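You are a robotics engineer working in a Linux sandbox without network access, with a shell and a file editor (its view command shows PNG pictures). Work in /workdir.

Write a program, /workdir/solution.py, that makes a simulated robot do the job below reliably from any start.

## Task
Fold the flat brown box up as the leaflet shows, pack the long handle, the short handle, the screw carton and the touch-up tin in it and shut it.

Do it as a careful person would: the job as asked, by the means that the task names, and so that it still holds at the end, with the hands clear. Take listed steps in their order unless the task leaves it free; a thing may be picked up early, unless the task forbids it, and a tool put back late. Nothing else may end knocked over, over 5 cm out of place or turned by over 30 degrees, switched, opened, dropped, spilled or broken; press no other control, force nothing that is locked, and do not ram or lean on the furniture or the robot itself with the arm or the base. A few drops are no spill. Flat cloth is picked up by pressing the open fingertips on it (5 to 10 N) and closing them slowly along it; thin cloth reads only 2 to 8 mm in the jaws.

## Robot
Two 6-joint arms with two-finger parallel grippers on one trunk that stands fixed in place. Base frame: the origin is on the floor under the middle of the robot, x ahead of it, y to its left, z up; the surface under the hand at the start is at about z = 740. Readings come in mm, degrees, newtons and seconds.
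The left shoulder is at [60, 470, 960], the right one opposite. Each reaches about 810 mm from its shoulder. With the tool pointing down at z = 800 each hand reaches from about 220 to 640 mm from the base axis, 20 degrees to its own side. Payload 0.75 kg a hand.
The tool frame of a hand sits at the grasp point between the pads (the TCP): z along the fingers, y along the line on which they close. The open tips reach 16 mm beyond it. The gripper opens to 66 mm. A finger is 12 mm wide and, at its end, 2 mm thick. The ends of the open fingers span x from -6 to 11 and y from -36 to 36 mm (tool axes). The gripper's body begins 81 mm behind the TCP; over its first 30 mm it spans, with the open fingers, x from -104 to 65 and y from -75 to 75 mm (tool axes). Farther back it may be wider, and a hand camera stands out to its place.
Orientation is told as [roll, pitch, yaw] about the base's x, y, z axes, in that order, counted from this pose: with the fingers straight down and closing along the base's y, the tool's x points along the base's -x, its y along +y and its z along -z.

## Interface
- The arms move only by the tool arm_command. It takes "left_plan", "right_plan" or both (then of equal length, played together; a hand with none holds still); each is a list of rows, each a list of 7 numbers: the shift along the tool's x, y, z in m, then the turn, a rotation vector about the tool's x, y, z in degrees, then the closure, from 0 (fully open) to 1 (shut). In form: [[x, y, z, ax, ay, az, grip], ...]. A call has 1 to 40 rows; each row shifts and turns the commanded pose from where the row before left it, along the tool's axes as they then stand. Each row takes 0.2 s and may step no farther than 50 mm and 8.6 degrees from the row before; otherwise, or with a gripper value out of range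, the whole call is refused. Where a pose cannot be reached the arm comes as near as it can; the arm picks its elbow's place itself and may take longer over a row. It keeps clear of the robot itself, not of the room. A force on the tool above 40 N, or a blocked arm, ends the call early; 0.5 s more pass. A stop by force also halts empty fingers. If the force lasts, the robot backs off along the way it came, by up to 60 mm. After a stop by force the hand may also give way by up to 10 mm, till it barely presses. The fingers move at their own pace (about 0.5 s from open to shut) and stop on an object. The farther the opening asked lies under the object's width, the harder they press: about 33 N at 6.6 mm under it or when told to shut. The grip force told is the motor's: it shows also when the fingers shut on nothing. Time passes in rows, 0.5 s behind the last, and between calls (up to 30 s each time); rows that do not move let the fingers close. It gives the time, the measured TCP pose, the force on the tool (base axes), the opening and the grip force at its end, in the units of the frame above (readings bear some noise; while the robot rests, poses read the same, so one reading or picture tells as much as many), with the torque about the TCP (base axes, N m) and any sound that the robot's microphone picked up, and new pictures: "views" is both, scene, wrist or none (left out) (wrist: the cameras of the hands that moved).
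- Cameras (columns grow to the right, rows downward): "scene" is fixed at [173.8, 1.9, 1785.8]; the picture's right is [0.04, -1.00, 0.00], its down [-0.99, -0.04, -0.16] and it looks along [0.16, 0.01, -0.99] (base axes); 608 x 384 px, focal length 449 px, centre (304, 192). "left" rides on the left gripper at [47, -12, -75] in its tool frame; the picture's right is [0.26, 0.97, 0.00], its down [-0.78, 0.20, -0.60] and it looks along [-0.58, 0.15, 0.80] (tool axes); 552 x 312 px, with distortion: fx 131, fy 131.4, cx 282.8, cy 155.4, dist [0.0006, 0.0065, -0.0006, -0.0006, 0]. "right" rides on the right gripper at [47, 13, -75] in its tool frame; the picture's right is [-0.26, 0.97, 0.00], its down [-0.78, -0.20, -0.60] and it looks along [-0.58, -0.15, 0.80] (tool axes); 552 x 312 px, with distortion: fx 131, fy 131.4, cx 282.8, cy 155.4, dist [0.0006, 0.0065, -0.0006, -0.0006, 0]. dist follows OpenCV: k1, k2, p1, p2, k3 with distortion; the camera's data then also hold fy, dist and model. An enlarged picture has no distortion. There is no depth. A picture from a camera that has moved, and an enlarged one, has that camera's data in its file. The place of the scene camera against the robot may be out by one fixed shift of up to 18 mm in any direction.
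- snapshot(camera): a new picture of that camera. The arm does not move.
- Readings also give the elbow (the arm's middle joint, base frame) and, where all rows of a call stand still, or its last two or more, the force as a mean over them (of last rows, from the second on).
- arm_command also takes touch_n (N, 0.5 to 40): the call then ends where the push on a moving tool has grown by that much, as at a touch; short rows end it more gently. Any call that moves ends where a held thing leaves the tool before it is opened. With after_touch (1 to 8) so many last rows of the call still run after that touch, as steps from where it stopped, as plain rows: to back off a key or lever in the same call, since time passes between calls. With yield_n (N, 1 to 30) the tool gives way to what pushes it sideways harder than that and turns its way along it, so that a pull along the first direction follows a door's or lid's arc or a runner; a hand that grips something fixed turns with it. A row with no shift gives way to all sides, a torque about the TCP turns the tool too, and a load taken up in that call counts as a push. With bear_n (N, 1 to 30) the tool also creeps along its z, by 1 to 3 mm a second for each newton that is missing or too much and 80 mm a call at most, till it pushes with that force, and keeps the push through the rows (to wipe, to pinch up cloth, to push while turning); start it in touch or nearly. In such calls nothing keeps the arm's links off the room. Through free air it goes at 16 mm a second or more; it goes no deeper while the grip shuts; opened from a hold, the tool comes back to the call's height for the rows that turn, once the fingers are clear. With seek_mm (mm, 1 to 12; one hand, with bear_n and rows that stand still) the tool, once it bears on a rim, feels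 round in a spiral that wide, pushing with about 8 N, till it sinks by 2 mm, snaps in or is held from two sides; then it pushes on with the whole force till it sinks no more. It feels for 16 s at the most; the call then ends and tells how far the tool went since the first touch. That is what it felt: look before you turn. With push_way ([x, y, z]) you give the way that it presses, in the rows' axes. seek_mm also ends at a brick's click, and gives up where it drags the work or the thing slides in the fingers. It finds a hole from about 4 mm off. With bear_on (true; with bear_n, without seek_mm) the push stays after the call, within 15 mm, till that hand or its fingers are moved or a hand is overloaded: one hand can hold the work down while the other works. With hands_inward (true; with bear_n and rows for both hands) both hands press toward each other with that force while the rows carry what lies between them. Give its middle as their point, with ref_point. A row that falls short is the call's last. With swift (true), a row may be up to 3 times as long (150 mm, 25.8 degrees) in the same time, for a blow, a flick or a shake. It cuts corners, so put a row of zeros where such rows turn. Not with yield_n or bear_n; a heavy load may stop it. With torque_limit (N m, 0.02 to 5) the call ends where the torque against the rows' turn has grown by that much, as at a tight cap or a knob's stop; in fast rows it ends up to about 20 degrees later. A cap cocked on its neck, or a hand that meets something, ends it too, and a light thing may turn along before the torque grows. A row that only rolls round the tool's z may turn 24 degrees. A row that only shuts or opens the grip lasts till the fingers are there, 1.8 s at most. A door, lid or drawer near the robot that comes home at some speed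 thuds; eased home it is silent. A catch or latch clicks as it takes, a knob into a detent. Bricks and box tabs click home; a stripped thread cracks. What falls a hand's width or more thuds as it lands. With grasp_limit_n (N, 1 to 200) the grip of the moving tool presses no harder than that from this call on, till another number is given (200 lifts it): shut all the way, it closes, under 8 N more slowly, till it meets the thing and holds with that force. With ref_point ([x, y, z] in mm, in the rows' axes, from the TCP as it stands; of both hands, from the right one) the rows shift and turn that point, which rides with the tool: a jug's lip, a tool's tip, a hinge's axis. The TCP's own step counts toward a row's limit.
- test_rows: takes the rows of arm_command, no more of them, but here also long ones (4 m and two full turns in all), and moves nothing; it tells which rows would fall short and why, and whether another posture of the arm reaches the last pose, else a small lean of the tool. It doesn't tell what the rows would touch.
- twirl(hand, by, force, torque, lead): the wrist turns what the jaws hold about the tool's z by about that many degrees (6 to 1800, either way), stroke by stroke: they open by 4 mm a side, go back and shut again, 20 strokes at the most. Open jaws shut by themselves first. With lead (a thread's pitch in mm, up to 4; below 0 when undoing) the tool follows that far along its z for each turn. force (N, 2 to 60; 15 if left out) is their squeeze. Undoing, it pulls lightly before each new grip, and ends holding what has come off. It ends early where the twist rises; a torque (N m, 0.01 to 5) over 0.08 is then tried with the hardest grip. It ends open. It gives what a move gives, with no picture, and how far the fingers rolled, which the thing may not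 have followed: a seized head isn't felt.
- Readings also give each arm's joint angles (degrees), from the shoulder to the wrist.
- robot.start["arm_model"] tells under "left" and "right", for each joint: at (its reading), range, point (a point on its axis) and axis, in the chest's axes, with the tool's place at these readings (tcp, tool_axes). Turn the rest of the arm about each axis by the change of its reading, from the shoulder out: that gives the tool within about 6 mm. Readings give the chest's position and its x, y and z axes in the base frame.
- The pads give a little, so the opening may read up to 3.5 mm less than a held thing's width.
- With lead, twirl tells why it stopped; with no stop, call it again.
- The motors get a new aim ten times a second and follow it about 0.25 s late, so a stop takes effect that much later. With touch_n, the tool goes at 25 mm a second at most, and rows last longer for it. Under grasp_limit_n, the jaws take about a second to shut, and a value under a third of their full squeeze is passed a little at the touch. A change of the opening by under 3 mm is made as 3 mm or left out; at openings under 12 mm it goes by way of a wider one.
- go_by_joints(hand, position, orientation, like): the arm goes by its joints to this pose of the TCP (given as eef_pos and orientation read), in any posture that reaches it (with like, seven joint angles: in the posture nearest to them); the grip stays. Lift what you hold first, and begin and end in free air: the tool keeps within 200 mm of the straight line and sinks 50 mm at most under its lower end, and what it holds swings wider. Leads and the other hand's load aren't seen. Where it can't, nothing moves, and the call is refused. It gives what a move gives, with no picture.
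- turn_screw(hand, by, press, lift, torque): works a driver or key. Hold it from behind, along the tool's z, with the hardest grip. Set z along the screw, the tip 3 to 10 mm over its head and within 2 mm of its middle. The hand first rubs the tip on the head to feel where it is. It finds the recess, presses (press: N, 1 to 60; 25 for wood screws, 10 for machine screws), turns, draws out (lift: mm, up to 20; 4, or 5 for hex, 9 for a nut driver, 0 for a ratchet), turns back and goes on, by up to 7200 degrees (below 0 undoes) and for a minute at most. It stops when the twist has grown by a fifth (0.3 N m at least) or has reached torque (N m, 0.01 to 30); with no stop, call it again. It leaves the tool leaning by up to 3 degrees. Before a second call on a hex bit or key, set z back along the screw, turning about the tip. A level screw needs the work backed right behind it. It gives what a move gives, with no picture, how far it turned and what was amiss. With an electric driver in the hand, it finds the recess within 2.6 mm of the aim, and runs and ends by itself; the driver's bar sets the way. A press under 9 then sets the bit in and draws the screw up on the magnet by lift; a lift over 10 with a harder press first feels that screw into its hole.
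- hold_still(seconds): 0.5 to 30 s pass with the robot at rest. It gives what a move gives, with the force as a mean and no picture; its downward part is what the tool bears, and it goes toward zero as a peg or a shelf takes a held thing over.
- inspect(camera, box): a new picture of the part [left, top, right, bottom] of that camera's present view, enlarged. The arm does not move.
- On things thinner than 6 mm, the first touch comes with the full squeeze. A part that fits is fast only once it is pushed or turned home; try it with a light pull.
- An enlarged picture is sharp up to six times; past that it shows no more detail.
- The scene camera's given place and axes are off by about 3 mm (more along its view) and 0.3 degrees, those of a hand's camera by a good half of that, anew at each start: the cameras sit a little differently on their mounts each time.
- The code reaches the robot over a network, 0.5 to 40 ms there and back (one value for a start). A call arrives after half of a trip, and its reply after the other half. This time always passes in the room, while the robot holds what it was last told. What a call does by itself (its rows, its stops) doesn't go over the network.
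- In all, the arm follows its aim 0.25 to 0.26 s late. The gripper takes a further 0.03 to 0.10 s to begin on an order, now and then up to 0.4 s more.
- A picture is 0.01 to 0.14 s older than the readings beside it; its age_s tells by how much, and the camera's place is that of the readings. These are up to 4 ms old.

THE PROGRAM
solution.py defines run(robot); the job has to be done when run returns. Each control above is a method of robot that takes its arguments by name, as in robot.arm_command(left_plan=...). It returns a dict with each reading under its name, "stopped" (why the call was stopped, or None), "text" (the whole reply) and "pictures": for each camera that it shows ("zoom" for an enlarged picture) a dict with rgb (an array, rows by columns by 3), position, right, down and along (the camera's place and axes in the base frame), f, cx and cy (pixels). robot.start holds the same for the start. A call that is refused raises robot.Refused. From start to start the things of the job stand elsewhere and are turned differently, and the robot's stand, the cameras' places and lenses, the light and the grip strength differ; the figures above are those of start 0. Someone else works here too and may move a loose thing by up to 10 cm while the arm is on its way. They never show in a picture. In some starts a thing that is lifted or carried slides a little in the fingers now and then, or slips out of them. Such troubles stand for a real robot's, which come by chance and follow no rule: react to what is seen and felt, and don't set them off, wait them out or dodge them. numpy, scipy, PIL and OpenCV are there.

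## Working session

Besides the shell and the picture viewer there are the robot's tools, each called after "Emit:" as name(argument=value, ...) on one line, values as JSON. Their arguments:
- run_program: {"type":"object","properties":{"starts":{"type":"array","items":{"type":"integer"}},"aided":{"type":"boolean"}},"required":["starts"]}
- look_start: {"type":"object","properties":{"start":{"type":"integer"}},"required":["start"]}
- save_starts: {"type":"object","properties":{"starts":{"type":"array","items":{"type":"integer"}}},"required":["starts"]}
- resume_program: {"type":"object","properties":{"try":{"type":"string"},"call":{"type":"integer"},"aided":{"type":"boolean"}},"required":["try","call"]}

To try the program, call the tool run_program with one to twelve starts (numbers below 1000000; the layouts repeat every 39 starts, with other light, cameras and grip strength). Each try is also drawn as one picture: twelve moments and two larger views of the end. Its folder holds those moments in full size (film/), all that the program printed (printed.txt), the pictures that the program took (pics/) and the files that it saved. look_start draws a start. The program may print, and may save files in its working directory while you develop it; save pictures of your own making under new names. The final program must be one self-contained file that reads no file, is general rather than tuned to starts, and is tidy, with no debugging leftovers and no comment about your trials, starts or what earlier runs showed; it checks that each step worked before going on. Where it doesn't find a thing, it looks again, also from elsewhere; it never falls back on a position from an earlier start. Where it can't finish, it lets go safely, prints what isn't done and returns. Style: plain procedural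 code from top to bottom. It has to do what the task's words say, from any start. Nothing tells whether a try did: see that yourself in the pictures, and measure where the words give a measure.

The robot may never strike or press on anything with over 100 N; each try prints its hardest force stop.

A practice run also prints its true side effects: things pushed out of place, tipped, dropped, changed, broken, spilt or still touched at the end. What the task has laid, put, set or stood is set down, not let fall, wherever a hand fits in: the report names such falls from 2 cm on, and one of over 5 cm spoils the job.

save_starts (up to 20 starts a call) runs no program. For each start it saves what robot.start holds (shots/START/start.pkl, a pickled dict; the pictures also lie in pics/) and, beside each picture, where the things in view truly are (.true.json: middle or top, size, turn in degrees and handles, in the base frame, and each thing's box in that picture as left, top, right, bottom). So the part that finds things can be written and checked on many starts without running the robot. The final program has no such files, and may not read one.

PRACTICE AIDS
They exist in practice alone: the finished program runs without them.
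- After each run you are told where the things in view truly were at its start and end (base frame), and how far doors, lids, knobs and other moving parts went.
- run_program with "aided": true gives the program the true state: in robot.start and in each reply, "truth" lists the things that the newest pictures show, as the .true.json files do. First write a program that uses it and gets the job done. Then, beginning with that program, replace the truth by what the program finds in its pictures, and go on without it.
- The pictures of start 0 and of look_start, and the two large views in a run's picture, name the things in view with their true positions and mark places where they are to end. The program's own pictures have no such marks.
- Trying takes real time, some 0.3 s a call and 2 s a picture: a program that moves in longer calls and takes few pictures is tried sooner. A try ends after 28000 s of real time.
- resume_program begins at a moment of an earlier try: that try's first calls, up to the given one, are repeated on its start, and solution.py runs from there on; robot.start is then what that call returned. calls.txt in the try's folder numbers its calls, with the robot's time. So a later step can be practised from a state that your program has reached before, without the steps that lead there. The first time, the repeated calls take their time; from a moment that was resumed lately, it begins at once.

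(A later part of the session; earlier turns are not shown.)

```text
truly, at the end (base frame, mm): flat brown box middle [408.0, -55.0, 741.0], turned -1.0 degrees; flat brown box inside top [408.0, -54.0, 743.0], turned -1.0 degrees; flat brown box wall top middle [406.0, -144.0, 790.0], turned to 86.5 degrees (shut 90.0, open 0.0); flat brown box front wall middle [406.0, -147.0, 766.0], turned to 89.4 degrees (shut 90.0, open 0.0); flat brown box lid flap middle [406.0, -136.0, 769.0], turned to 87.8 degrees (shut 90.0, open 0.0); flat brown box inner wall middle [406.0, -140.0, 766.0], turned to 92.6 degrees (shut 90.0, open 0.0); flat brown box lid middle [408.0, -49.0, 789.0], turned to 92.0 degrees (shut 90.0, open 0.0); flat brown box right lid wing middle [502.0, -54.0, 771.0], turned to 98.0 degrees (shut 90.0, open 0.0); flat brown box right side middle [510.0, -58.0, 766.0], turned to 89.7 degrees (shut 90.0, open 0.0); flat brown box left lid wing middle [312.0, -50.0, 770.0], turned to 93.2 degrees (shut 90.0, open 0.0); flat brown box left side middle [307.0, -53.0, 766.0], turned to 91.4 degrees (shut 90.0, open 0.0); flat brown box back wall middle [410.0, 37.0, 766.0], turned to 88.2 degrees (shut 90.0, open 0.0); flat brown box left back ear middle [336.0, 31.0, 765.0], turned to 97.3 degrees (shut 90.0, open 0.0); flat brown box right back ear middle [485.0, 28.0, 766.0], turned to 95.9 degrees (shut 90.0, open 0.0); leaflet middle [702.0, 85.0, 873.0], turned -86.0 degrees; packed carton middle [765.0, -352.0, 890.0], turned -95.0 degrees
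truly, parts that move: flat brown box left side turns from 90 (shut) to 0 (open) degrees: 0 at the start, 0 to 148 on the way, 91.4 at the end; flat brown box left front ear turns from 90 (shut) to 0 (open) degrees: -0 at the start, -26.6 to 159.8 on the way, 89.6 at the end; flat brown box front wall turns from 90 (shut) to 0 (open) degrees: -0 at the start, -0 to 90.6 on the way, 89.4 at the end; flat brown box wall top turns from 90 (shut) to 0 (open) degrees: -0 at the start, -0 to 90.4 on the way, 86.5 at the end; flat brown box left back ear turns from 90 (shut) to 0 (open) degrees: 0 at the start, -26.9 to 172 on the way, 97.3 at the end; flat brown box inner wall turns from 90 (shut) to 0 (open) degrees: 0 at the start, 0 to 110.4 on the way, 92.6 at the end; flat brown box back wall turns from 90 (shut) to 0 (open) degrees: -0 at the start, -0 to 90.8 on the way, 88.2 at the end; flat brown box right side turns from 90 (shut) to 0 (open) degrees: 0 at the start, -0.1 to 148.5 on the way, 89.7 at the end

start 144: the program ran to its end; ended at 1044 s after 459 calls; force stops 1, the hardest at 40 N; side effects: none; picture: runs/090_start144/film.png
truly, at the start (base frame, mm): flat brown box middle [371.0, 148.0, 741.0], turned 7.0 degrees; long handle middle [557.0, -128.0, 748.0], turned 176.0 degrees; flat brown box inside top [371.0, 149.0, 743.0], turned 7.0 degrees; short handle middle [368.0, -127.0, 748.0], turned 27.0 degrees; screw carton middle [304.0, -224.0, 750.0], turned 141.0 degrees; touch-up tin middle [507.0, -63.0, 751.0], turned -155.0 degrees; flat brown box left side middle [247.0, 133.0, 741.0], turned to 0.0 degrees (shut 90.0, open 0.0); flat brown box back wall middle [358.0, 263.0, 741.0], turned to -0.0 degrees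 (shut 90.0, open 0.0); flat brown box front wall middle [385.0, 33.0, 741.0], turned to -0.0 degrees (shut 90.0, open 0.0); flat brown box left back ear middle [233.0, 247.0, 741.0], turned to 0.0 degrees (shut 90.0, open 0.0); flat brown box left front ear middle [260.0, 16.0, 741.0], turned to -0.0 degrees (shut 90.0, open 0.0); flat brown box wall top middle [388.0, 6.0, 741.0], turned to -0.0 degrees (shut 90.0, open 0.0); flat brown box right side middle [496.0, 162.0, 741.0], turned to 0.0 degrees (shut 90.0, open 0.0); flat brown box inner wall middle [391.0, -21.0, 741.0], turned to 0.0 degrees (shut 90.0, open 0.0); flat brown box right back ear middle [482.0, 277.0, 741.0], turned to 0.0 degrees (shut 90.0, open 0.0); flat brown box right front ear middle [510.0, 46.0, 741.0], turned to -0.0 degrees (shut 90.0, open 0.0)
truly, at the end (base frame, mm): flat brown box middle [396.0, -59.0, 741.0], turned -2.0 degrees; long handle middle [402.0, -3.0, 751.0], turned 178.0 degrees; flat brown box inside top [396.0, -57.0, 743.0], turned -2.0 degrees; flat brown box wall top middle [393.0, -147.0, 790.0], turned to 86.3 degrees (shut 90.0, open 0.0); flat brown box front wall middle [393.0, -151.0, 766.0], turned to 89.4 degrees (shut 90.0, open 0.0); flat brown box lid flap middle [393.0, -139.0, 770.0], turned to 87.8 degrees (shut 90.0, open 0.0); flat brown box inner wall middle [393.0, -143.0, 766.0], turned to 92.8 degrees (shut 90.0, open 0.0); flat brown box lid middle [396.0, -52.0, 789.0], turned to 92.0 degrees (shut 90.0, open 0.0); flat brown box right lid wing middle [491.0, -59.0, 771.0], turned to 98.1 degrees (shut 90.0, open 0.0); flat brown box right side middle [498.0, -62.0, 766.0], turned to 89.6 degrees (shut 90.0, open 0.0); flat brown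 box left lid wing middle [300.0, -52.0, 771.0], turned to 92.6 degrees (shut 90.0, open 0.0); flat brown box left side middle [295.0, -55.0, 766.0], turned to 91.3 degrees (shut 90.0, open 0.0); flat brown box back wall middle [399.0, 34.0, 766.0], turned to 88.1 degrees (shut 90.0, open 0.0); flat brown box left back ear middle [325.0, 29.0, 765.0], turned to 96.9 degrees (shut 90.0, open 0.0); flat brown box right back ear middle [474.0, 24.0, 766.0], turned to 95.2 degrees (shut 90.0, open 0.0); leaflet middle [719.0, 267.0, 873.0], turned -81.0 degrees
truly, parts that move: flat brown box left side turns from 90 (shut) to 0 (open) degrees: 0 at the start, 0 to 147.6 on the way, 91.3 at the end; flat brown box back wall turns from 90 (shut) to 0 (open) degrees: -0 at the start, -4.6 to 90.8 on the way, 88.1 at the end; flat brown box front wall turns from 90 (shut) to 0 (open) degrees: -0 at the start, -0 to 90.6 on the way, 89.4 at the end; flat brown box left back ear turns from 90 (shut) to 0 (open) degrees: 0 at the start, -26 to 172 on the way, 96.9 at the end; flat brown box left front ear turns from 90 (shut) to 0 (open) degrees: -0 at the start, -25.7 to 157.2 on the way, 89.6 at the end; flat brown box wall top turns from 90 (shut) to 0 (open) degrees: -0 at the start, -0 to 97.6 on the way, 86.3 at the end; flat brown box right side turns from 90 (shut) to 0 (open) degrees: 0 at the start, 0 to 151.9 on the way, 89.6 at the end; flat brown box inner wall turns from 90 (shut) to 0 (open) degrees: 0 at the start, 0 to 100.1 on the way, 92.8 at the end

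start 145: the program ran to its end; ended at 1143 s after 501 calls; force stops 0; side effects: none; picture: runs/090_start145/film.png
truly, at the start (base frame, mm): flat brown box middle [407.0, 261.0, 741.0], turned 27.0 degrees; long handle middle [375.0, -19.0, 748.0], turned -51.0 degrees; flat brown box inside top [406.0, 262.0, 743.0], turned 27.0 degrees; short handle middle [509.0, -120.0, 748.0], turned 19.0 degrees; screw carton middle [258.0, -82.0, 750.0], turned -16.0 degrees; touch-up tin middle [359.0, -249.0, 751.0], turned 127.0 degrees; flat brown box right side middle [519.0, 318.0, 741.0], turned to 0.0 degrees (shut 90.0, open 0.0); flat brown box back wall middle [354.0, 364.0, 741.0], turned to -0.0 degrees (shut 90.0, open 0.0); flat brown box right back ear middle [466.0, 420.0, 741.0], turned to 0.0 degrees (shut 90.0, open 0.0); flat brown box front wall middle [460.0, 158.0, 741.0], turned to -0.0 degrees (shut 90.0, open 0.0); flat brown box left side middle [295.0, 203.0, 741.0], turned to 0.0 degrees (shut 90.0, open 0.0); flat brown box right front ear middle [572.0, 214.0, 741.0], turned to -0.0 degrees (shut 90.0, open 0.0); flat brown box wall top middle [472.0, 133.0, 741.0], turned to -0.0 degrees (shut 90.0, open 0.0); flat brown box left back ear middle [243.0, 306.0, 741.0], turned to 0.0 degrees (shut 90.0, open 0.0); flat brown box inner wall middle [485.0, 109.0, 741.0], turned to 0.0 degrees (shut 90.0, open 0.0); flat brown box left front ear middle [349.0, 99.0, 741.0], turned to -0.0 degrees (shut 90.0, open 0.0)
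truly, at the end (base frame, mm): flat brown box middle [410.0, -62.0, 741.0], turned -5.0 degrees; long handle middle [413.0, -5.0, 751.0], turned 175.0 degrees; flat brown box inside top [410.0, -60.0, 743.0], turned -5.0 degrees; flat brown box wall top middle [403.0, -150.0, 790.0], turned to 86.4 degrees (shut 90.0, open 0.0); flat brown box front wall middle [402.0, -153.0, 766.0], turned to 89.4 degrees (shut 90.0, open 0.0); flat brown box lid flap middle [403.0, -142.0, 769.0], turned to 87.5 degrees (shut 90.0, open 0.0); flat brown box inner wall middle [403.0, -146.0, 766.0], turned to 92.8 degrees (shut 90.0, open 0.0); flat brown box right front ear middle [474.0, -156.0, 765.0], turned to 89.6 degrees (shut 90.0, open 0.0); flat brown box lid middle [410.0, -55.0, 789.0], turned to 92.2 degrees (shut 90.0, open 0.0); flat brown box right lid wing middle [504.0, -66.0, 771.0], turned to 98.3 degrees (shut 90.0, open 0.0); flat brown box right side middle [510.0, -70.0, 766.0], turned to 91.5 degrees (shut 90.0, open 0.0); flat brown box left lid wing middle [315.0, -50.0, 770.0], turned to 93.4 degrees (shut 90.0, open 0.0); flat brown box left side middle [309.0, -53.0, 766.0], turned to 89.6 degrees (shut 90.0, open 0.0); flat brown box back wall middle [418.0, 30.0, 766.0], turned to 88.0 degrees (shut 90.0, open 0.0); flat brown box left back ear middle [342.0, 30.0, 766.0], turned to 94.3 degrees (shut 90.0, open 0.0); flat brown box right back ear middle [491.0, 17.0, 765.0], turned to 96.1 degrees (shut 90.0, open 0.0)
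truly, parts that move: flat brown box right side turns from 90 (shut) to 0 (open) degrees: 0 at the start, 0 to 148.5 on the way, 91.5 at the end; flat brown box back wall turns from 90 (shut) to 0 (open) degrees: -0 at the start, -0 to 90.8 on the way, 88 at the end; flat brown box right back ear turns from 90 (shut) to 0 (open) degrees: 0 at the start, -34 to 172 on the way, 96.1 at the end; flat brown box front wall turns from 90 (shut) to 0 (open) degrees: -0 at the start, -0 to 90.6 on the way, 89.4 at the end; flat brown box left side turns from 90 (shut) to 0 (open) degrees: 0 at the start, 0 to 148 on the way, 89.6 at the end; flat brown box right front ear turns from 90 (shut) to 0 (open) degrees: -0 at the start, -34 to 149.5 on the way, 89.6 at the end; flat brown box wall top turns from 90 (shut) to 0 (open) degrees: -0 at the start, -0 to 97.8 on the way, 86.4 at the end; flat brown box left back ear turns from 90 (shut) to 0 (open) degrees: 0 at the start, -27.3 to 172 on the way, 94.3 at the end

start 150: the program ran to its end; ended at 1040 s after 455 calls; force stops 0; side effects: none; picture: runs/090_start150/film.png
truly, at the start (base frame, mm): flat brown box middle [372.0, 190.0, 741.0], turned -1.0 degrees; long handle middle [292.0, -52.0, 748.0], turned -8.0 degrees; flat brown box inside top [372.0, 192.0, 743.0], turned -1.0 degrees; short handle middle [396.0, -272.0, 748.0], turned 91.0 degrees; screw carton middle [415.0, -87.0, 750.0], turned -157.0 degrees; touch-up tin middle [397.0, -165.0, 751.0], turned 79.0 degrees; flat brown box front wall middle [370.0, 75.0, 741.0], turned to -0.0 degrees (shut 90.0, open 0.0); flat brown box back wall middle [375.0, 306.0, 741.0], turned to -0.0 degrees (shut 90.0, open 0.0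); flat brown box left side middle [247.0, 193.0, 741.0], turned to 0.0 degrees (shut 90.0, open 0.0); flat brown box right side middle [498.0, 188.0, 741.0], turned to 0.0 degrees (shut 90.0, open 0.0); flat brown box wall top middle [369.0, 47.0, 741.0], turned to -0.0 degrees (shut 90.0, open 0.0); flat brown box left back ear middle [249.0, 308.0, 741.0], turned to 0.0 degrees (shut 90.0, open 0.0); flat brown box inner wall middle [369.0, 20.0, 741.0], turned to 0.0 degrees (shut 90.0, open 0.0); flat brown box left front ear middle [244.0, 76.0, 741.0], turned to -0.0 degrees (shut 90.0, open 0.0); flat brown box right back ear middle [500.0, 303.0, 741.0], turned to 0.0 degrees (shut 90.0, open 0.0); flat brown box right front ear middle [495.0, 70.0, 741.0], turned to -0.0 degrees (shut 90.0, open 0.0)
truly, at the end (base frame, mm): flat brown box middle [392.0, -58.0, 741.0], turned -1.0 degrees; flat brown box inside top [393.0, -57.0, 743.0], turned -1.0 degrees; flat brown box wall top middle [390.0, -147.0, 790.0], turned to 88.8 degrees (shut 90.0, open 0.0); flat brown box front wall middle [390.0, -150.0, 766.0], turned to 89.4 degrees (shut 90.0, open 0.0); flat brown box inner wall middle [390.0, -143.0, 766.0], turned to 90.4 degrees (shut 90.0, open 0.0); flat brown box lid flap middle [390.0, -139.0, 763.0], turned to 87.5 degrees (shut 90.0, open 0.0); flat brown box right front ear middle [463.0, -149.0, 766.0], turned to 89.6 degrees (shut 90.0, open 0.0); flat brown box lid middle [393.0, -53.0, 786.0], turned to 92.6 degrees (shut 90.0, open 0.0); leaflet middle [632.0, 288.0, 873.0], turned -89.0 degrees; flat brown box right lid wing middle [487.0, -58.0, 768.0], turned to 97.3 degrees (shut 90.0, open 0.0); flat brown box right side middle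 [494.0, -61.0, 766.0], turned to 89.4 degrees (shut 90.0, open 0.0); flat brown box left lid wing middle [297.0, -53.0, 767.0], turned to 93.4 degrees (shut 90.0, open 0.0); flat brown box left side middle [292.0, -56.0, 766.0], turned to 91.5 degrees (shut 90.0, open 0.0); flat brown box back wall middle [395.0, 33.0, 766.0], turned to 89.6 degrees (shut 90.0, open 0.0); packed carton middle [715.0, -252.0, 890.0], turned -95.0 degrees; flat brown box left back ear middle [321.0, 32.0, 765.0], turned to 89.6 degrees (shut 90.0, open 0.0)
truly, parts that move: flat brown box front wall turns from 90 (shut) to 0 (open) degrees: -0 at the start, -0 to 90.6 on the way, 89.4 at the end; flat brown box back wall turns from 90 (shut) to 0 (open) degrees: -0 at the start, -2.6 to 90.8 on the way, 89.6 at the end; flat brown box left side turns from 90 (shut) to 0 (open) degrees: 0 at the start, 0 to 148.5 on the way, 91.5 at the end; flat brown box right side turns from 90 (shut) to 0 (open) degrees: 0 at the start, 0 to 144.7 on the way, 89.4 at the end; flat brown box wall top turns from 90 (shut) to 0 (open) degrees: -0 at the start, -0 to 97.6 on the way, 88.8 at the end; flat brown box left back ear turns from 90 (shut) to 0 (open) degrees: 0 at the start, -27.9 to 172 on the way, 89.6 at the end; flat brown box inner wall turns from 90 (shut) to 0 (open) degrees: 0 at the start, 0 to 106.8 on the way, 90.4 at the end; flat brown box left front ear turns from 90 (shut) to 0 (open) degrees: -0 at the start, -27.8 to 155.9 on the way, 89.6 at the end

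start 151: the program ran to its end; ended at 1035 s after 442 calls; force stops 0; side effects: none; picture: runs/090_start151/film.png
truly, at the start (base frame, mm): flat brown box middle [430.0, 191.0, 741.0], turned 3.0 degrees; long handle middle [283.0, -91.0, 748.0], turned 146.0 degrees; flat brown box inside top [430.0, 193.0, 743.0], turned 3.0 degrees; short handle middle [290.0, -247.0, 748.0], turned 153.0 degrees; screw carton middle [411.0, -183.0, 750.0], turned -161.0 degrees; touch-up tin middle [527.0, -86.0, 751.0], turned 66.0 degrees; flat brown box left side middle [304.0, 185.0, 741.0], turned to 0.0 degrees (shut 90.0, open 0.0); flat brown box left front ear middle [310.0, 68.0, 741.0], turned to -0.0 degrees (shut 90.0, open 0.0); flat brown box left back ear middle [299.0, 300.0, 741.0], turned to 0.0 degrees (shut 90.0, open 0.0); flat brown box front wall middle [436.0, 76.0, 741.0], turned to -0.0 degrees (shut 90.0, open 0.0); flat brown box wall top middle [437.0, 48.0, 741.0], turned to -0.0 degrees (shut 90.0, open 0.0); flat brown box back wall middle [424.0, 307.0, 741.0], turned to -0.0 degrees (shut 90.0, open 0.0); flat brown box inner wall middle [438.0, 21.0, 741.0], turned to 0.0 degrees (shut 90.0, open 0.0); flat brown box right side middle [555.0, 198.0, 741.0], turned to 0.0 degrees (shut 90.0, open 0.0); flat brown box left lid wing middle [302.0, 415.0, 741.0], turned to 0.0 degrees (shut 90.0, open 0.0); flat brown box right front ear middle [561.0, 80.0, 741.0], turned to -0.0 degrees (shut 90.0, open 0.0)
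truly, at the end (base frame, mm): flat brown box middle [404.0, -58.0, 741.0], turned -2.0 degrees; flat brown box inside top [404.0, -56.0, 743.0], turned -2.0 degrees; touch-up tin middle [460.0, -82.0, 754.0], turned -29.0 degrees; flat brown box wall top middle [401.0, -146.0, 790.0], turned to 84.8 degrees (shut 90.0, open 0.0); flat brown box front wall middle [401.0, -150.0, 766.0], turned to 89.4 degrees (shut 90.0, open 0.0); flat brown box lid flap middle [402.0, -138.0, 770.0], turned to 87.6 degrees (shut 90.0, open 0.0); flat brown box inner wall middle [402.0, -142.0, 767.0], turned to 94.3 degrees (shut 90.0, open 0.0); flat brown box lid middle [404.0, -51.0, 789.0], turned to 92.1 degrees (shut 90.0, open 0.0); flat brown box right lid wing middle [498.0, -57.0, 771.0], turned to 98.0 degrees (shut 90.0, open 0.0); flat brown box right side middle [506.0, -61.0, 766.0], turned to 89.6 degrees (shut 90.0, open 0.0); flat brown box left lid wing middle [308.0, -51.0, 771.0], turned to 93.3 degrees (shut 90.0, open 0.0); flat brown box left side middle [303.0, -55.0, 766.0], turned to 91.5 degrees (shut 90.0, open 0.0); flat brown box back wall middle [407.0, 35.0, 766.0], turned to 87.9 degrees (shut 90.0, open 0.0); packed carton middle [715.0, -302.0, 890.0], turned -95.0 degrees; leaflet middle [684.0, 167.0, 873.0], turned -87.0 degrees; flat brown box left back ear middle [333.0, 30.0, 765.0], turned to 95.6 degrees (shut 90.0, open 0.0)
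truly, parts that move: flat brown box left side turns from 90 (shut) to 0 (open) degrees: 0 at the start, 0 to 148.4 on the way, 91.5 at the end; flat brown box left front ear turns from 90 (shut) to 0 (open) degrees: -0 at the start, -27.6 to 156.9 on the way, 89.6 at the end; flat brown box left back ear turns from 90 (shut) to 0 (open) degrees: 0 at the start, -27.8 to 172 on the way, 95.6 at the end; flat brown box front wall turns from 90 (shut) to 0 (open) degrees: -0 at the start, -0 to 90.6 on the way, 89.4 at the end; flat brown box wall top turns from 90 (shut) to 0 (open) degrees: -0 at the start, -0 to 93.4 on the way, 84.8 at the end; flat brown box back wall turns from 90 (shut) to 0 (open) degrees: -0 at the start, -1.7 to 90.7 on the way, 87.9 at the end; flat brown box inner wall turns from 90 (shut) to 0 (open) degrees: 0 at the start, 0 to 110.1 on the way, 94.3 at the end; flat brown box right side turns from 90 (shut) to 0 (open) degrees: 0 at the start, 0 to 147.7 on the way, 89.6 at the end

start 152: the program ran to its end; ended at 1100 s after 493 calls; force stops 2, the hardest at 40 N; side effects: none; picture: runs/090_start152/film.png
truly, at the start (base frame, mm): flat brown box middle [387.0, 274.0, 741.0], turned 16.0 degrees; long handle middle [433.0, -22.0, 748.0], turned -10.0 degrees; flat brown box inside top [387.0, 276.0, 743.0], turned 16.0 degrees; short handle middle [459.0, -157.0, 748.0], turned 136.0 degrees; screw carton middle [573.0, -108.0, 750.0], turned -60.0 degrees; touch-up tin middle [263.0, -241.0, 751.0], turned 63.0 degrees; flat brown box left front ear middle [299.0, 127.0, 741.0], turned to -0.0 degrees (shut 90.0, open 0.0); flat brown box front wall middle [419.0, 163.0, 741.0], turned to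 -0.0 degrees (shut 90.0, open 0.0); flat brown box wall top middle [426.0, 137.0, 741.0], turned to -0.0 degrees (shut 90.0, open 0.0); flat brown box left side middle [266.0, 240.0, 741.0], turned to 0.0 degrees (shut 90.0, open 0.0); flat brown box inner wall middle [434.0, 111.0, 741.0], turned to 0.0 degrees (shut 90.0, open 0.0); flat brown box right front ear middle [540.0, 196.0, 741.0], turned to -0.0 degrees (shut 90.0, open 0.0); flat brown box left back ear middle [235.0, 351.0, 741.0], turned to 0.0 degrees (shut 90.0, open 0.0); flat brown box back wall middle [356.0, 386.0, 741.0], turned to -0.0 degrees (shut 90.0, open 0.0); flat brown box right side middle [508.0, 309.0, 741.0], turned to 0.0 degrees (shut 90.0, open 0.0); leaflet middle [683.0, 233.0, 873.0], turned -84.0 degrees
truly, at the end (base frame, mm): flat brown box middle [403.0, -56.0, 741.0], turned -1.0 degrees; flat brown box inside top [403.0, -54.0, 743.0], turned -1.0 degrees; screw carton middle [379.0, -99.0, 753.0], turned -1.0 degrees; flat brown box wall top middle [401.0, -144.0, 790.0], turned to 82.2 degrees (shut 90.0, open 0.0); flat brown box front wall middle [401.0, -148.0, 766.0], turned to 89.5 degrees (shut 90.0, open 0.0); flat brown box lid flap middle [401.0, -136.0, 769.0], turned to 87.6 degrees (shut 90.0, open 0.0); flat brown box inner wall middle [401.0, -141.0, 767.0], turned to 96.8 degrees (shut 90.0, open 0.0); flat brown box lid middle [403.0, -49.0, 789.0], turned to 92.2 degrees (shut 90.0, open 0.0); flat brown box right lid wing middle [497.0, -54.0, 771.0], turned to 97.9 degrees (shut 90.0, open 0.0); flat brown box left lid wing middle [307.0, -51.0, 770.0], turned to 93.4 degrees (shut 90.0, open 0.0); flat brown box right side middle [504.0,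 -58.0, 766.0], turned to 89.6 degrees (shut 90.0, open 0.0); flat brown box left side middle [302.0, -54.0, 766.0], turned to 91.3 degrees (shut 90.0, open 0.0); flat brown box back wall middle [404.0, 37.0, 766.0], turned to 88.0 degrees (shut 90.0, open 0.0); leaflet middle [683.0, 233.0, 873.0], turned -84.0 degrees; flat brown box left back ear middle [330.0, 31.0, 765.0], turned to 95.8 degrees (shut 90.0, open 0.0); flat brown box right back ear middle [479.0, 29.0, 766.0], turned to 94.4 degrees (shut 90.0, open 0.0)
truly, parts that move: flat brown box left front ear turns from 90 (shut) to 0 (open) degrees: -0 at the start, -24 to 157.2 on the way, 89.6 at the end; flat brown box front wall turns from 90 (shut) to 0 (open) degrees: -0 at the start, -0 to 90.6 on the way, 89.5 at the end; flat brown box wall top turns from 90 (shut) to 0 (open) degrees: -0 at the start, -0 to 86.1 on the way, 82.2 at the end; flat brown box left side turns from 90 (shut) to 0 (open) degrees: 0 at the start, 0 to 146.9 on the way, 91.3 at the end; flat brown box inner wall turns from 90 (shut) to 0 (open) degrees: 0 at the start, 0 to 109.7 on the way, 96.8 at the end; flat brown box right front ear turns from 90 (shut) to 0 (open) degrees: -0 at the start, -19.8 to 148.1 on the way, 89.6 at the end; flat brown box left back ear turns from 90 (shut) to 0 (open) degrees: 0 at the start, -24.3 to 172 on the way, 95.8 at the end; flat brown box back wall turns from 90 (shut) to 0 (open) degrees: -0 at the start, -4.4 to 90.7 on the way, 88 at the end

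start 153: the program ran to its end; ended at 1050 s after 469 calls; force stops 0; side effects: none; picture: runs/090_start153/film.png
truly, at the start (base frame, mm): flat brown box middle [401.0, 183.0, 741.0], turned 26.0 degrees; long handle middle [570.0, -100.0, 748.0], turned 102.0 degrees; flat brown box inside top [400.0, 184.0, 743.0], turned 26.0 degrees; short handle middle [486.0, -240.0, 748.0], turned 43.0 degrees; screw carton middle [338.0, -80.0, 750.0], turned -175.0 degrees; touch-up tin middle [300.0, -140.0, 751.0], turned -8.0 degrees; flat brown box left side middle [289.0, 127.0, 741.0], turned to 0.0 degrees (shut 90.0, open 0.0); flat brown box back wall middle [350.0, 287.0, 741.0], turned to -0.0 degrees (shut 90.0, open 0.0); flat brown box front wall middle [453.0, 79.0, 741.0], turned to -0.0 degrees (shut 90.0, open 0.0); flat brown box left back ear middle [238.0, 230.0, 741.0], turned to 0.0 degrees (shut 90.0, open 0.0); flat brown box right side middle [514.0, 239.0, 741.0], turned to 0.0 degrees (shut 90.0, open 0.0); flat brown box wall top middle [465.0, 55.0, 741.0], turned to -0.0 degrees (shut 90.0, open 0.0); flat brown box left front ear middle [341.0, 22.0, 741.0], turned to -0.0 degrees (shut 90.0, open 0.0); flat brown box right back ear middle [462.0, 342.0, 741.0], turned to 0.0 degrees (shut 90.0, open 0.0); flat brown box inner wall middle [477.0, 31.0, 741.0], turned to -0.0 degrees (shut 90.0, open 0.0); flat brown box right front ear middle [566.0, 134.0, 741.0], turned to -0.0 degrees (shut 90.0, open 0.0)
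truly, at the end (base frame, mm): flat brown box middle [387.0, -60.0, 741.0], turned -5.0 degrees; flat brown box inside top [387.0, -58.0, 743.0], turned -5.0 degrees; flat brown box wall top middle [379.0, -148.0, 790.0], turned to 89.6 degrees (shut 90.0, open 0.0); flat brown box front wall middle [379.0, -152.0, 766.0], turned to 89.4 degrees (shut 90.0, open 0.0); flat brown box lid flap middle [380.0, -140.0, 769.0], turned to 87.5 degrees (shut 90.0, open 0.0); flat brown box inner wall middle [379.0, -144.0, 766.0], turned to 89.5 degrees (shut 90.0, open 0.0); flat brown box lid middle [387.0, -53.0, 789.0], turned to 92.2 degrees (shut 90.0, open 0.0); flat brown box right lid wing middle [481.0, -65.0, 771.0], turned to 97.8 degrees (shut 90.0, open 0.0); flat brown box right side middle [488.0, -69.0, 766.0], turned to 89.6 degrees (shut 90.0, open 0.0); flat brown box left lid wing middle [292.0, -48.0, 771.0], turned to 93.3 degrees (shut 90.0, open 0.0); flat brown box left side middle [286.0, -51.0, 766.0], turned to 91.5 degrees (shut 90.0, open 0.0); flat brown box back wall middle [395.0, 32.0, 766.0], turned to 87.9 degrees (shut 90.0, open 0.0); flat brown box left back ear middle [321.0, 32.0, 765.0], turned to 95.5 degrees (shut 90.0, open 0.0); flat brown box right back ear middle [469.0, 20.0, 766.0], turned to 93.7 degrees (shut 90.0, open 0.0); leaflet middle [741.0, 127.0, 873.0], turned -85.0 degrees; packed carton middle [815.0, -252.0, 890.0], turned -95.0 degrees
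truly, parts that move: flat brown box left side turns from 90 (shut) to 0 (open) degrees: 0 at the start, 0 to 148 on the way, 91.5 at the end; flat brown box back wall turns from 90 (shut) to 0 (open) degrees: -0 at the start, -2.6 to 90.7 on the way, 87.9 at the end; flat brown box front wall turns from 90 (shut) to 0 (open) degrees: -0 at the start, -0 to 90.6 on the way, 89.4 at the end; flat brown box left back ear turns from 90 (shut) to 0 (open) degrees: 0 at the start, -27.3 to 172 on the way, 95.5 at the end; flat brown box right side turns from 90 (shut) to 0 (open) degrees: 0 at the start, 0 to 144.4 on the way, 89.6 at the end; flat brown box wall top turns from 90 (shut) to 0 (open) degrees: -0 at the start, -0 to 98.8 on the way, 89.6 at the end; flat brown box left front ear turns from 90 (shut) to 0 (open) degrees: -0 at the start, -27 to 157.9 on the way, 89.6 at the end; flat brown box right back ear turns from 90 (shut) to 0 (open) degrees: 0 at the start, -17.9 to 172 on the way, 93.7 at the end
```

```bash
cd /workdir; cp dev/main.py fallback_090.py; grep -H '^#!' runs/090*/out.txt | cut -c1-330; cat dev/sum.py | head -30
```

```text
runs/090_start124/out.txt:#! 220 roll_front  L[100 30 31]e[-1 1 -3]F[5 -3 4]g2/33 R[57 -78 45]e[-2 -1 3]F[-2 -2 2]g33 nS=90 T=97 I=32 stopped in row 6 (right hand): the held thing left the tool; the commanded pose is now the measured one
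runs/090_start124/out.txt:#! 222 roll_front  L[100 31 31]e[-1 1 -3]F[6 -5 4]g2/33 R[58 -80 39]e[-1 1 2]F[-2 -2 1]g26 I=50 stopped in row 6 (right hand): the held thing left the tool; the commanded pose is now the measured one
runs/090_start124/out.txt:#! The box is folded, packed and shut.
runs/090_start129/out.txt:#! 173 roll_front  L[100 30 33]e[-0 1 -1]F[-1 1 3]g2/23 R[58 -79 45]e[-1 2 8]F[-4 -6 2]g31 nfe=90 I=31 stopped in row 2 (right hand): the held thing left the tool; the commanded pose is now the measured one
runs/090_start129/out.txt:#! Moving the short handle: the jaws did not close on the short handle
runs/090_start129/out.txt:#! The box is folded, packed and shut.
runs/090_start132/out.txt:#! 183 roll_front  L[101 34 32]e[1 5 -2]F[-1 1 2]g2/33 R[62 -81 44]e[3 -0 7]F[-7 -7 1]g24/6 I=42 stopped in row 6 (right hand): the held thing left the tool; the commanded pose is now the measured one
runs/090_start132/out.txt:#! Moving the short handle: the jaws did not close on the short handle
runs/090_start132/out.txt:#! The box is folded, packed and shut.
runs/090_start134/out.txt:#! 199 roll_front  L[101 31 30]e[0 2 -3]F[1 -1 5]g2/33 R[59 -78 41]e[0 -2 -7]F[-3 -3 2]g38/2 I=28 stopped in row 6 (right hand): the held thing left the tool; the commanded pose is now the measured one
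runs/090_start134/out.txt:#! 201 roll_front  L[101 31 30]e[0 2 -3]F[2 -1 4]g2/32 R[59 -79 42]e[-0 -1 0]F[-4 -3 1]g32/5 I=36 stopped in row 6 (right hand): the held thing left the tool; the commanded pose is now the measured one
runs/090_start134/out.txt:#! 203 roll_front  L[102 32 30]e[1 3 -4]F[0 0 4]g2/33 R[60 -79 41]e[1 2 4]F[7 6 4]g29/6 I=42 stopped in row 3 (right hand): the held thing left the tool; the commanded pose is now the measured one
runs/090_start134/out.txt:#! 251 crease_sideways  L[-109 225 21]e[-1 2 -3]F[2 -1 1]g0 R[35 21 159]e[52 1 -36]F[1 2 1]g0 nW=3 stopped in row 16 (right hand): the held thing left the tool; the commanded pose is now the measured one
runs/090_start134/out.txt:#! crease_sideways: stopped in row 16 (right hand): the held thing left the tool; the commanded pose is now the measured one
runs/090_start134/out.txt:#! The box is folded, packed and shut.
runs/090_start136/out.txt:#! 193 roll_front  L[100 31 31]e[-0 2 -3]F[0 0 3]g2/30 R[56 -77 47]e[-3 0 5]F[4 4 4]g31/5 I=54 T=75 F=89 nfe=92 stopped in row 6 (right hand): the held thing left the tool; the commanded pose is now the measured one
runs/090_start136/out.txt:#! 195 roll_front  L[100 31 31]e[-0 2 -3]F[0 -0 3]g2/30 R[59 -79 38]e[-0 1 1]F[7 7 4]g25/3 I=74 nfe=90 stopped in row 6 (right hand): the held thing left the tool; the commanded pose is now the measured one
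runs/090_start136/out.txt:#! Moving the short handle: the jaws did not close on the short handle
runs/090_start136/out.txt:#! The box is folded, packed and shut.
runs/090_start141/out.txt:#! 215 roll_front  L[101 33 30]e[0 3 -4]F[-3 2 2]g2/33 R[58 -78 43]e[-1 -0 1]F[-8 -9 1]g33 nS=88 nfe=90 F=88 T=77 I=59 stopped in row 6 (right hand): the held thing left the tool; the commanded pose is now the measured one
runs/090_start141/out.txt:#! 218 roll_front  L[101 32 30]e[0 3 -4]F[-4 -0 0]g2/33 R[60 -80 34]e[-3 9 1]F[-7 -8 0]g25/3  stopped in row 1 (right hand): the held thing left the tool; the commanded pose is now the measured one
runs/090_start141/out.txt:#! Moving the touch-up tin: the jaws did not close on the touch-up tin
runs/090_start141/out.txt:#! The box is folded, packed and shut.
runs/090_start144/out.txt:#! 40 set_down  l[-17 231 244]e[-2 1 0]F[3 -1 2]g66 R[132 -315 18]e[105 45 -43]F[-10 -8 -2]g16/25  stopped in row 3 (right hand): the force on the tool passed its limit at 40 N (the readings are from after the stop); the commanded pose is now the me
runs/090_start144/out.txt:#! Moving the long handle: stopped in row 3 (right hand): the force on the tool passed its limit at 40 N (the readings are from after the stop); the commanded pose is now the measured one
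runs/090_start144/out.txt:#! 228 roll_front  L[99 31 33]e[-1 1 -1]F[-4 3 -1]g2/25 R[62 -77 43]e[3 0 1]F[-6 -6 0]g33 nS=90 I=34 stopped in row 6 (right hand): the held thing left the tool; the commanded pose is now the measured one
runs/090_start144/out.txt:#! The box is folded, packed and shut.
runs/090_start145/out.txt:#! 210 roll_front  L[99 30 30]e[-1 1 -4]F[2 -1 2]g2/28 R[57 -78 40]e[-2 -2 -8]F[5 5 1]g39 T=97 I=30 stopped in row 6 (right hand): the held thing left the tool; the commanded pose is now the measured one
runs/090_start145/out.txt:#! 214 roll_front  L[100 30 30]e[-1 1 -4]F[2 -0 3]g2/28 R[58 -80 39]e[-1 9 7]F[6 7 4]g26/4 I=48 stopped in row 1 (right hand): the held thing left the tool; the commanded pose is now the measured one
runs/090_start145/out.txt:#! 218 roll_front  L[99 31 29]e[175 115 -46]F[4 -2 4]g2/28 r[59 -86 37]e[0 2 7]F[-12 -13 11]g9/27  left hand out of reach, approached as far as the arm can: row 1 (row 1: the arm would meet the other arm; short by 9.0 mm and 1.0 degrees)
runs/090_start145/out.txt:#! roll_front: a pose was out of reach
runs/090_start145/out.txt:#! 223 let_go  L[93 35 27]e[-6 4 -32]F[-5 3 -3]g22 r[60 -86 37]e[0 0 -0]F[7 6 1]g28  left hand out of reach, approached as far as the arm can: row 2 (row 2: the arm would meet the other arm; short by 11.0 mm and 0.0 degrees)
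runs/090_start145/out.txt:#! While letting go: a pose was out of reach
runs/090_start145/out.txt:#! 225 let_go  L[96 33 48]e[3 -1 -9]F[9 -8 -5]g22 r[57 -89 49]e[-3 -3 -18]F[4 4 -5]g29  left hand out of reach, approached as far as the arm can: row 2 (row 2: the arm would meet the other arm; short by 5.0 mm and 0.0 degrees)
runs/090_start145/out.txt:#! While letting go: a pose was out of reach
runs/090_start145/out.txt:#! 227 let_go  L[97 31 93]e[1 -2 5]F[0 0 -5]g22 r[59 -87 92]e[1 2 13]F[5 4 -3]g28 fS=86 B=4 F=52 nS=86 ffe=85 T=54 I=61 nfe=86 left hand out of reach, approached as far as the arm can: row 4 (row 4: the arm would meet the other arm; short by 7.0 mm and 0.0 degrees)
runs/090_start145/out.txt:#! While letting go: a pose was out of reach
runs/090_start145/out.txt:#! 245 roll_front  L[99 30 33]e[-1 1 -1]F[1 -2 1]g2/28 R[59 -81 36]e[-0 -1 -2]F[-7 -8 0]g25 F=88 T=69 I=85 stopped in row 6 (right hand): the held thing left the tool; the commanded pose is now the measured one
runs/090_start145/out.txt:#! 249 roll_front  L[102 29 33]e[178 114 -42]F[-7 6 2]g2/28 r[61 -88 34]e[2 -0 4]F[3 2 3]g9/12  left hand out of reach, approached as far as the arm can: row 2 (row 2: the arm would meet the other arm; short by 20.0 mm and 2.0 degrees)
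runs/090_start145/out.txt:#! roll_front: a pose was out of reach
runs/090_start145/out.txt:#! 254 let_go  L[103 28 33]e[1 -2 -30]F[1 -0 1]g22 r[62 -88 35]e[1 0 0]F[-8 -7 0]g29  left hand out of reach, approached as far as the arm can: row 1 (row 1: the arm would meet the other arm; short by 24.0 mm and 1.0 degrees)
runs/090_start145/out.txt:#! While letting go: a pose was out of reach
runs/090_start145/out.txt:#! 258 let_go  L[99 29 90]e[-3 1 -13]F[1 0 -5]g22 r[61 -86 93]e[-1 2 -1]F[3 3 -4]g29  left hand out of reach, approached as far as the arm can: row 4 (row 4: the arm would meet the other arm; short by 6.0 mm and 0.0 degrees)
runs/090_start145/out.txt:#! While letting go: a pose was out of reach
runs/090_start145/out.txt:#! The box is folded, packed and shut.
runs/090_start150/out.txt:#! 212 roll_front  L[100 31 32]e[-1 2 -2]F[-0 2 2]g2/33 R[60 -81 43]e[1 -0 6]F[-4 -5 0]g25/2 I=47 nfe=90 stopped in row 6 (right hand): the held thing left the tool; the commanded pose is now the measured one
runs/090_start150/out.txt:#! The box is folded, packed and shut.
runs/090_start151/out.txt:#! 210 roll_front  L[99 31 36]e[-2 1 2]F[2 1 5]g2/33 R[58 -78 43]e[-1 -1 1]F[-1 -1 2]g31/5 F=89 T=74 I=61 stopped in row 6 (right hand): the held thing left the tool; the commanded pose is now the measured one
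runs/090_start151/out.txt:#! The box is folded, packed and shut.
runs/090_start152/out.txt:#! 40 set_down  l[-27 115 244]e[-1 1 -1]F[4 -1 3]g66 R[-44 -293 25]e[100 205 -36]F[-11 -15 -3]g16/21  stopped in row 2 (right hand): the force on the tool passed its limit at 40 N (the readings are from after the stop); the commanded pose is now the me
runs/090_start152/out.txt:#! Moving the long handle: stopped in row 2 (right hand): the force on the tool passed its limit at 40 N (the readings are from after the stop); the commanded pose is now the measured one
runs/090_start152/out.txt:#! 65 set_down  l[49 180 238]e[1 0 0]F[1 1 1]g66 R[-49 -310 23]e[90 165 -38]F[-10 -14 -2]g16/20  stopped in row 2 (right hand): the force on the tool passed its limit at 40 N (the readings are from after the stop); the commanded pose is now the me
runs/090_start152/out.txt:#! Moving the long handle: stopped in row 2 (right hand): the force on the tool passed its limit at 40 N (the readings are from after the stop); the commanded pose is now the measured one
runs/090_start152/out.txt:#! 261 roll_front  L[98 29 32]e[-2 -0 -2]F[-6 4 1]g2/33 R[61 -77 45]e[2 1 3]F[-4 -5 1]g32/3 I=56 stopped in row 6 (right hand): the held thing left the tool; the commanded pose is now the measured one
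runs/090_start152/out.txt:#! 263 roll_front  L[99 30 32]e[-2 0 -2]F[-5 4 1]g2/33 R[60 -78 39]e[1 2 2]F[-4 -5 1]g25 nfe=89 T=82 I=69 stopped in row 6 (right hand): the held thing left the tool; the commanded pose is now the measured one
runs/090_start152/out.txt:#! The box is folded, packed and shut.
runs/090_start153/out.txt:#! 212 roll_front  L[102 32 32]e[2 3 -1]F[-1 2 2]g2/33 R[61 -77 44]e[2 3 7]F[-5 -4 1]g33/2 nfe=91 I=26 stopped in row 1 (right hand): the held thing left the tool; the commanded pose is now the measured one
runs/090_start153/out.txt:#! 213 roll_front  L[102 32 32]e[2 3 -2]F[-1 0 2]g2/33 R[60 -80 41]e[1 0 4]F[-5 -4 1]g24/6 I=46 stopped in row 5 (right hand): the held thing left the tool; the commanded pose is now the measured one
runs/090_start153/out.txt:#! 214 roll_front  L[102 32 32]e[2 3 -2]F[-2 0 0]g2/34 R[60 -80 41]e[1 0 4]F[-2 -1 1]g24/6  stopped in row 1 (right hand): the held thing left the tool; the commanded pose is now the measured one
runs/090_start153/out.txt:#! 361 lower_into_box  l[-24 330 240]e[1 0 2]F[-1 -0 -1]g66 R[105 -172 64]e[129 -9 -34]F[-3 -2 1]g0  stopped in row 1 (right hand): the held thing left the tool; the commanded pose is now the measured one
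runs/090_start153/out.txt:#! Moving the short handle: stopped in row 1 (right hand): the held thing left the tool; the commanded pose is now the measured one
runs/090_start153/out.txt:#! The box is folded, packed and shut.
"compact summary of runs: python3 dev/sum.py 062 [start]"
import sys,glob,re
for d in sorted(glob.glob(f'/workdir/runs/{sys.argv[1]}_start{sys.argv[2] if len(sys.argv)>2 else "*"}'),key=lambda d:int(d.split('start')[1])):
    print('==',d.split('/')[-1]); last=''; out=[]
    KEY={'crease_near_side':'nS','fold_over':'nS fS nW fW','tip_up':'','crease_sideways':'nS fS nW fW','fold_ear':'nfe ffe nbe fbe','pinch_back_ear':'nS fS nbe fbe','crease_front':'F','roll_front':'F T I','fold_flap':'P','seat_front':'T','crease_lid':'B L','tuck_flap':'B L P nW fW','raise_lid':'B L P'}
    prev={}
    for l in open(d+'/out.txt'):
        l=l.rstrip()
        if l.startswith('#!'):
            l=re.sub(r' \(the readings.*|; the commanded.*','',l); out.append('\n  '+l[:230]+'\n ')
        elif l.startswith('#'):
            w=l.split()
            if w[2]=='look_at_box':
                a={k:(t,e) for k,t,e in re.findall(r'(\w+?)(-?\d+)/(-?\d+)',l)}
                keys=KEY.get(last,'').split()
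                s=' '.join(f'{k}{t}/{e}' for k,(t,e) in a.items() if k in keys and prev.get(k)!=t); prev.update({k:t for k,(t,e) in a.items() if k in keys})
                p=re.search(r'\[(\S+) (\S+) (\S+)\]',l); sure=float(w[-1])
                pl=f'@{float(p[1]):.0f},{float(p[2]):.0f},{float(p[3]):.0f}' if last in('slide_blank','carry_tray','roll_front','tuck_flap','seat_front') or last=='fold_over' else ''
                out.append(f'{w[1]}:{last[:10]} {s}{pl}'+(f' sure{sure}' if sure<.88 else '')+';'); last=''
            elif w[2]=='calibrate': out.append(f'{w[1]}:cal {w[4]} '+(re.search(r'err\[.*?\]',l) or [''])[0]+';')
            elif w[2]=='find_blank': out.append('blank'+' '.join(w[4:7])+' '+w[-1]+';')
            else:
                t=' '.join(w[4:]); t=re.sub(r'\[\d+ -?\d+\]err','',t) if w[2]!='survey' or any('survey' in o for o in out) else t
                out.append(f'{w[1]}:{w[2][-6:] if w[2]=="survey" else ""} {t};')
        else:
            w=l.split()
            if len(w)>1 and w[1] not in('stand_back','swing','let_go'): last=w[1]
    print(' ',' '.join(out))
```

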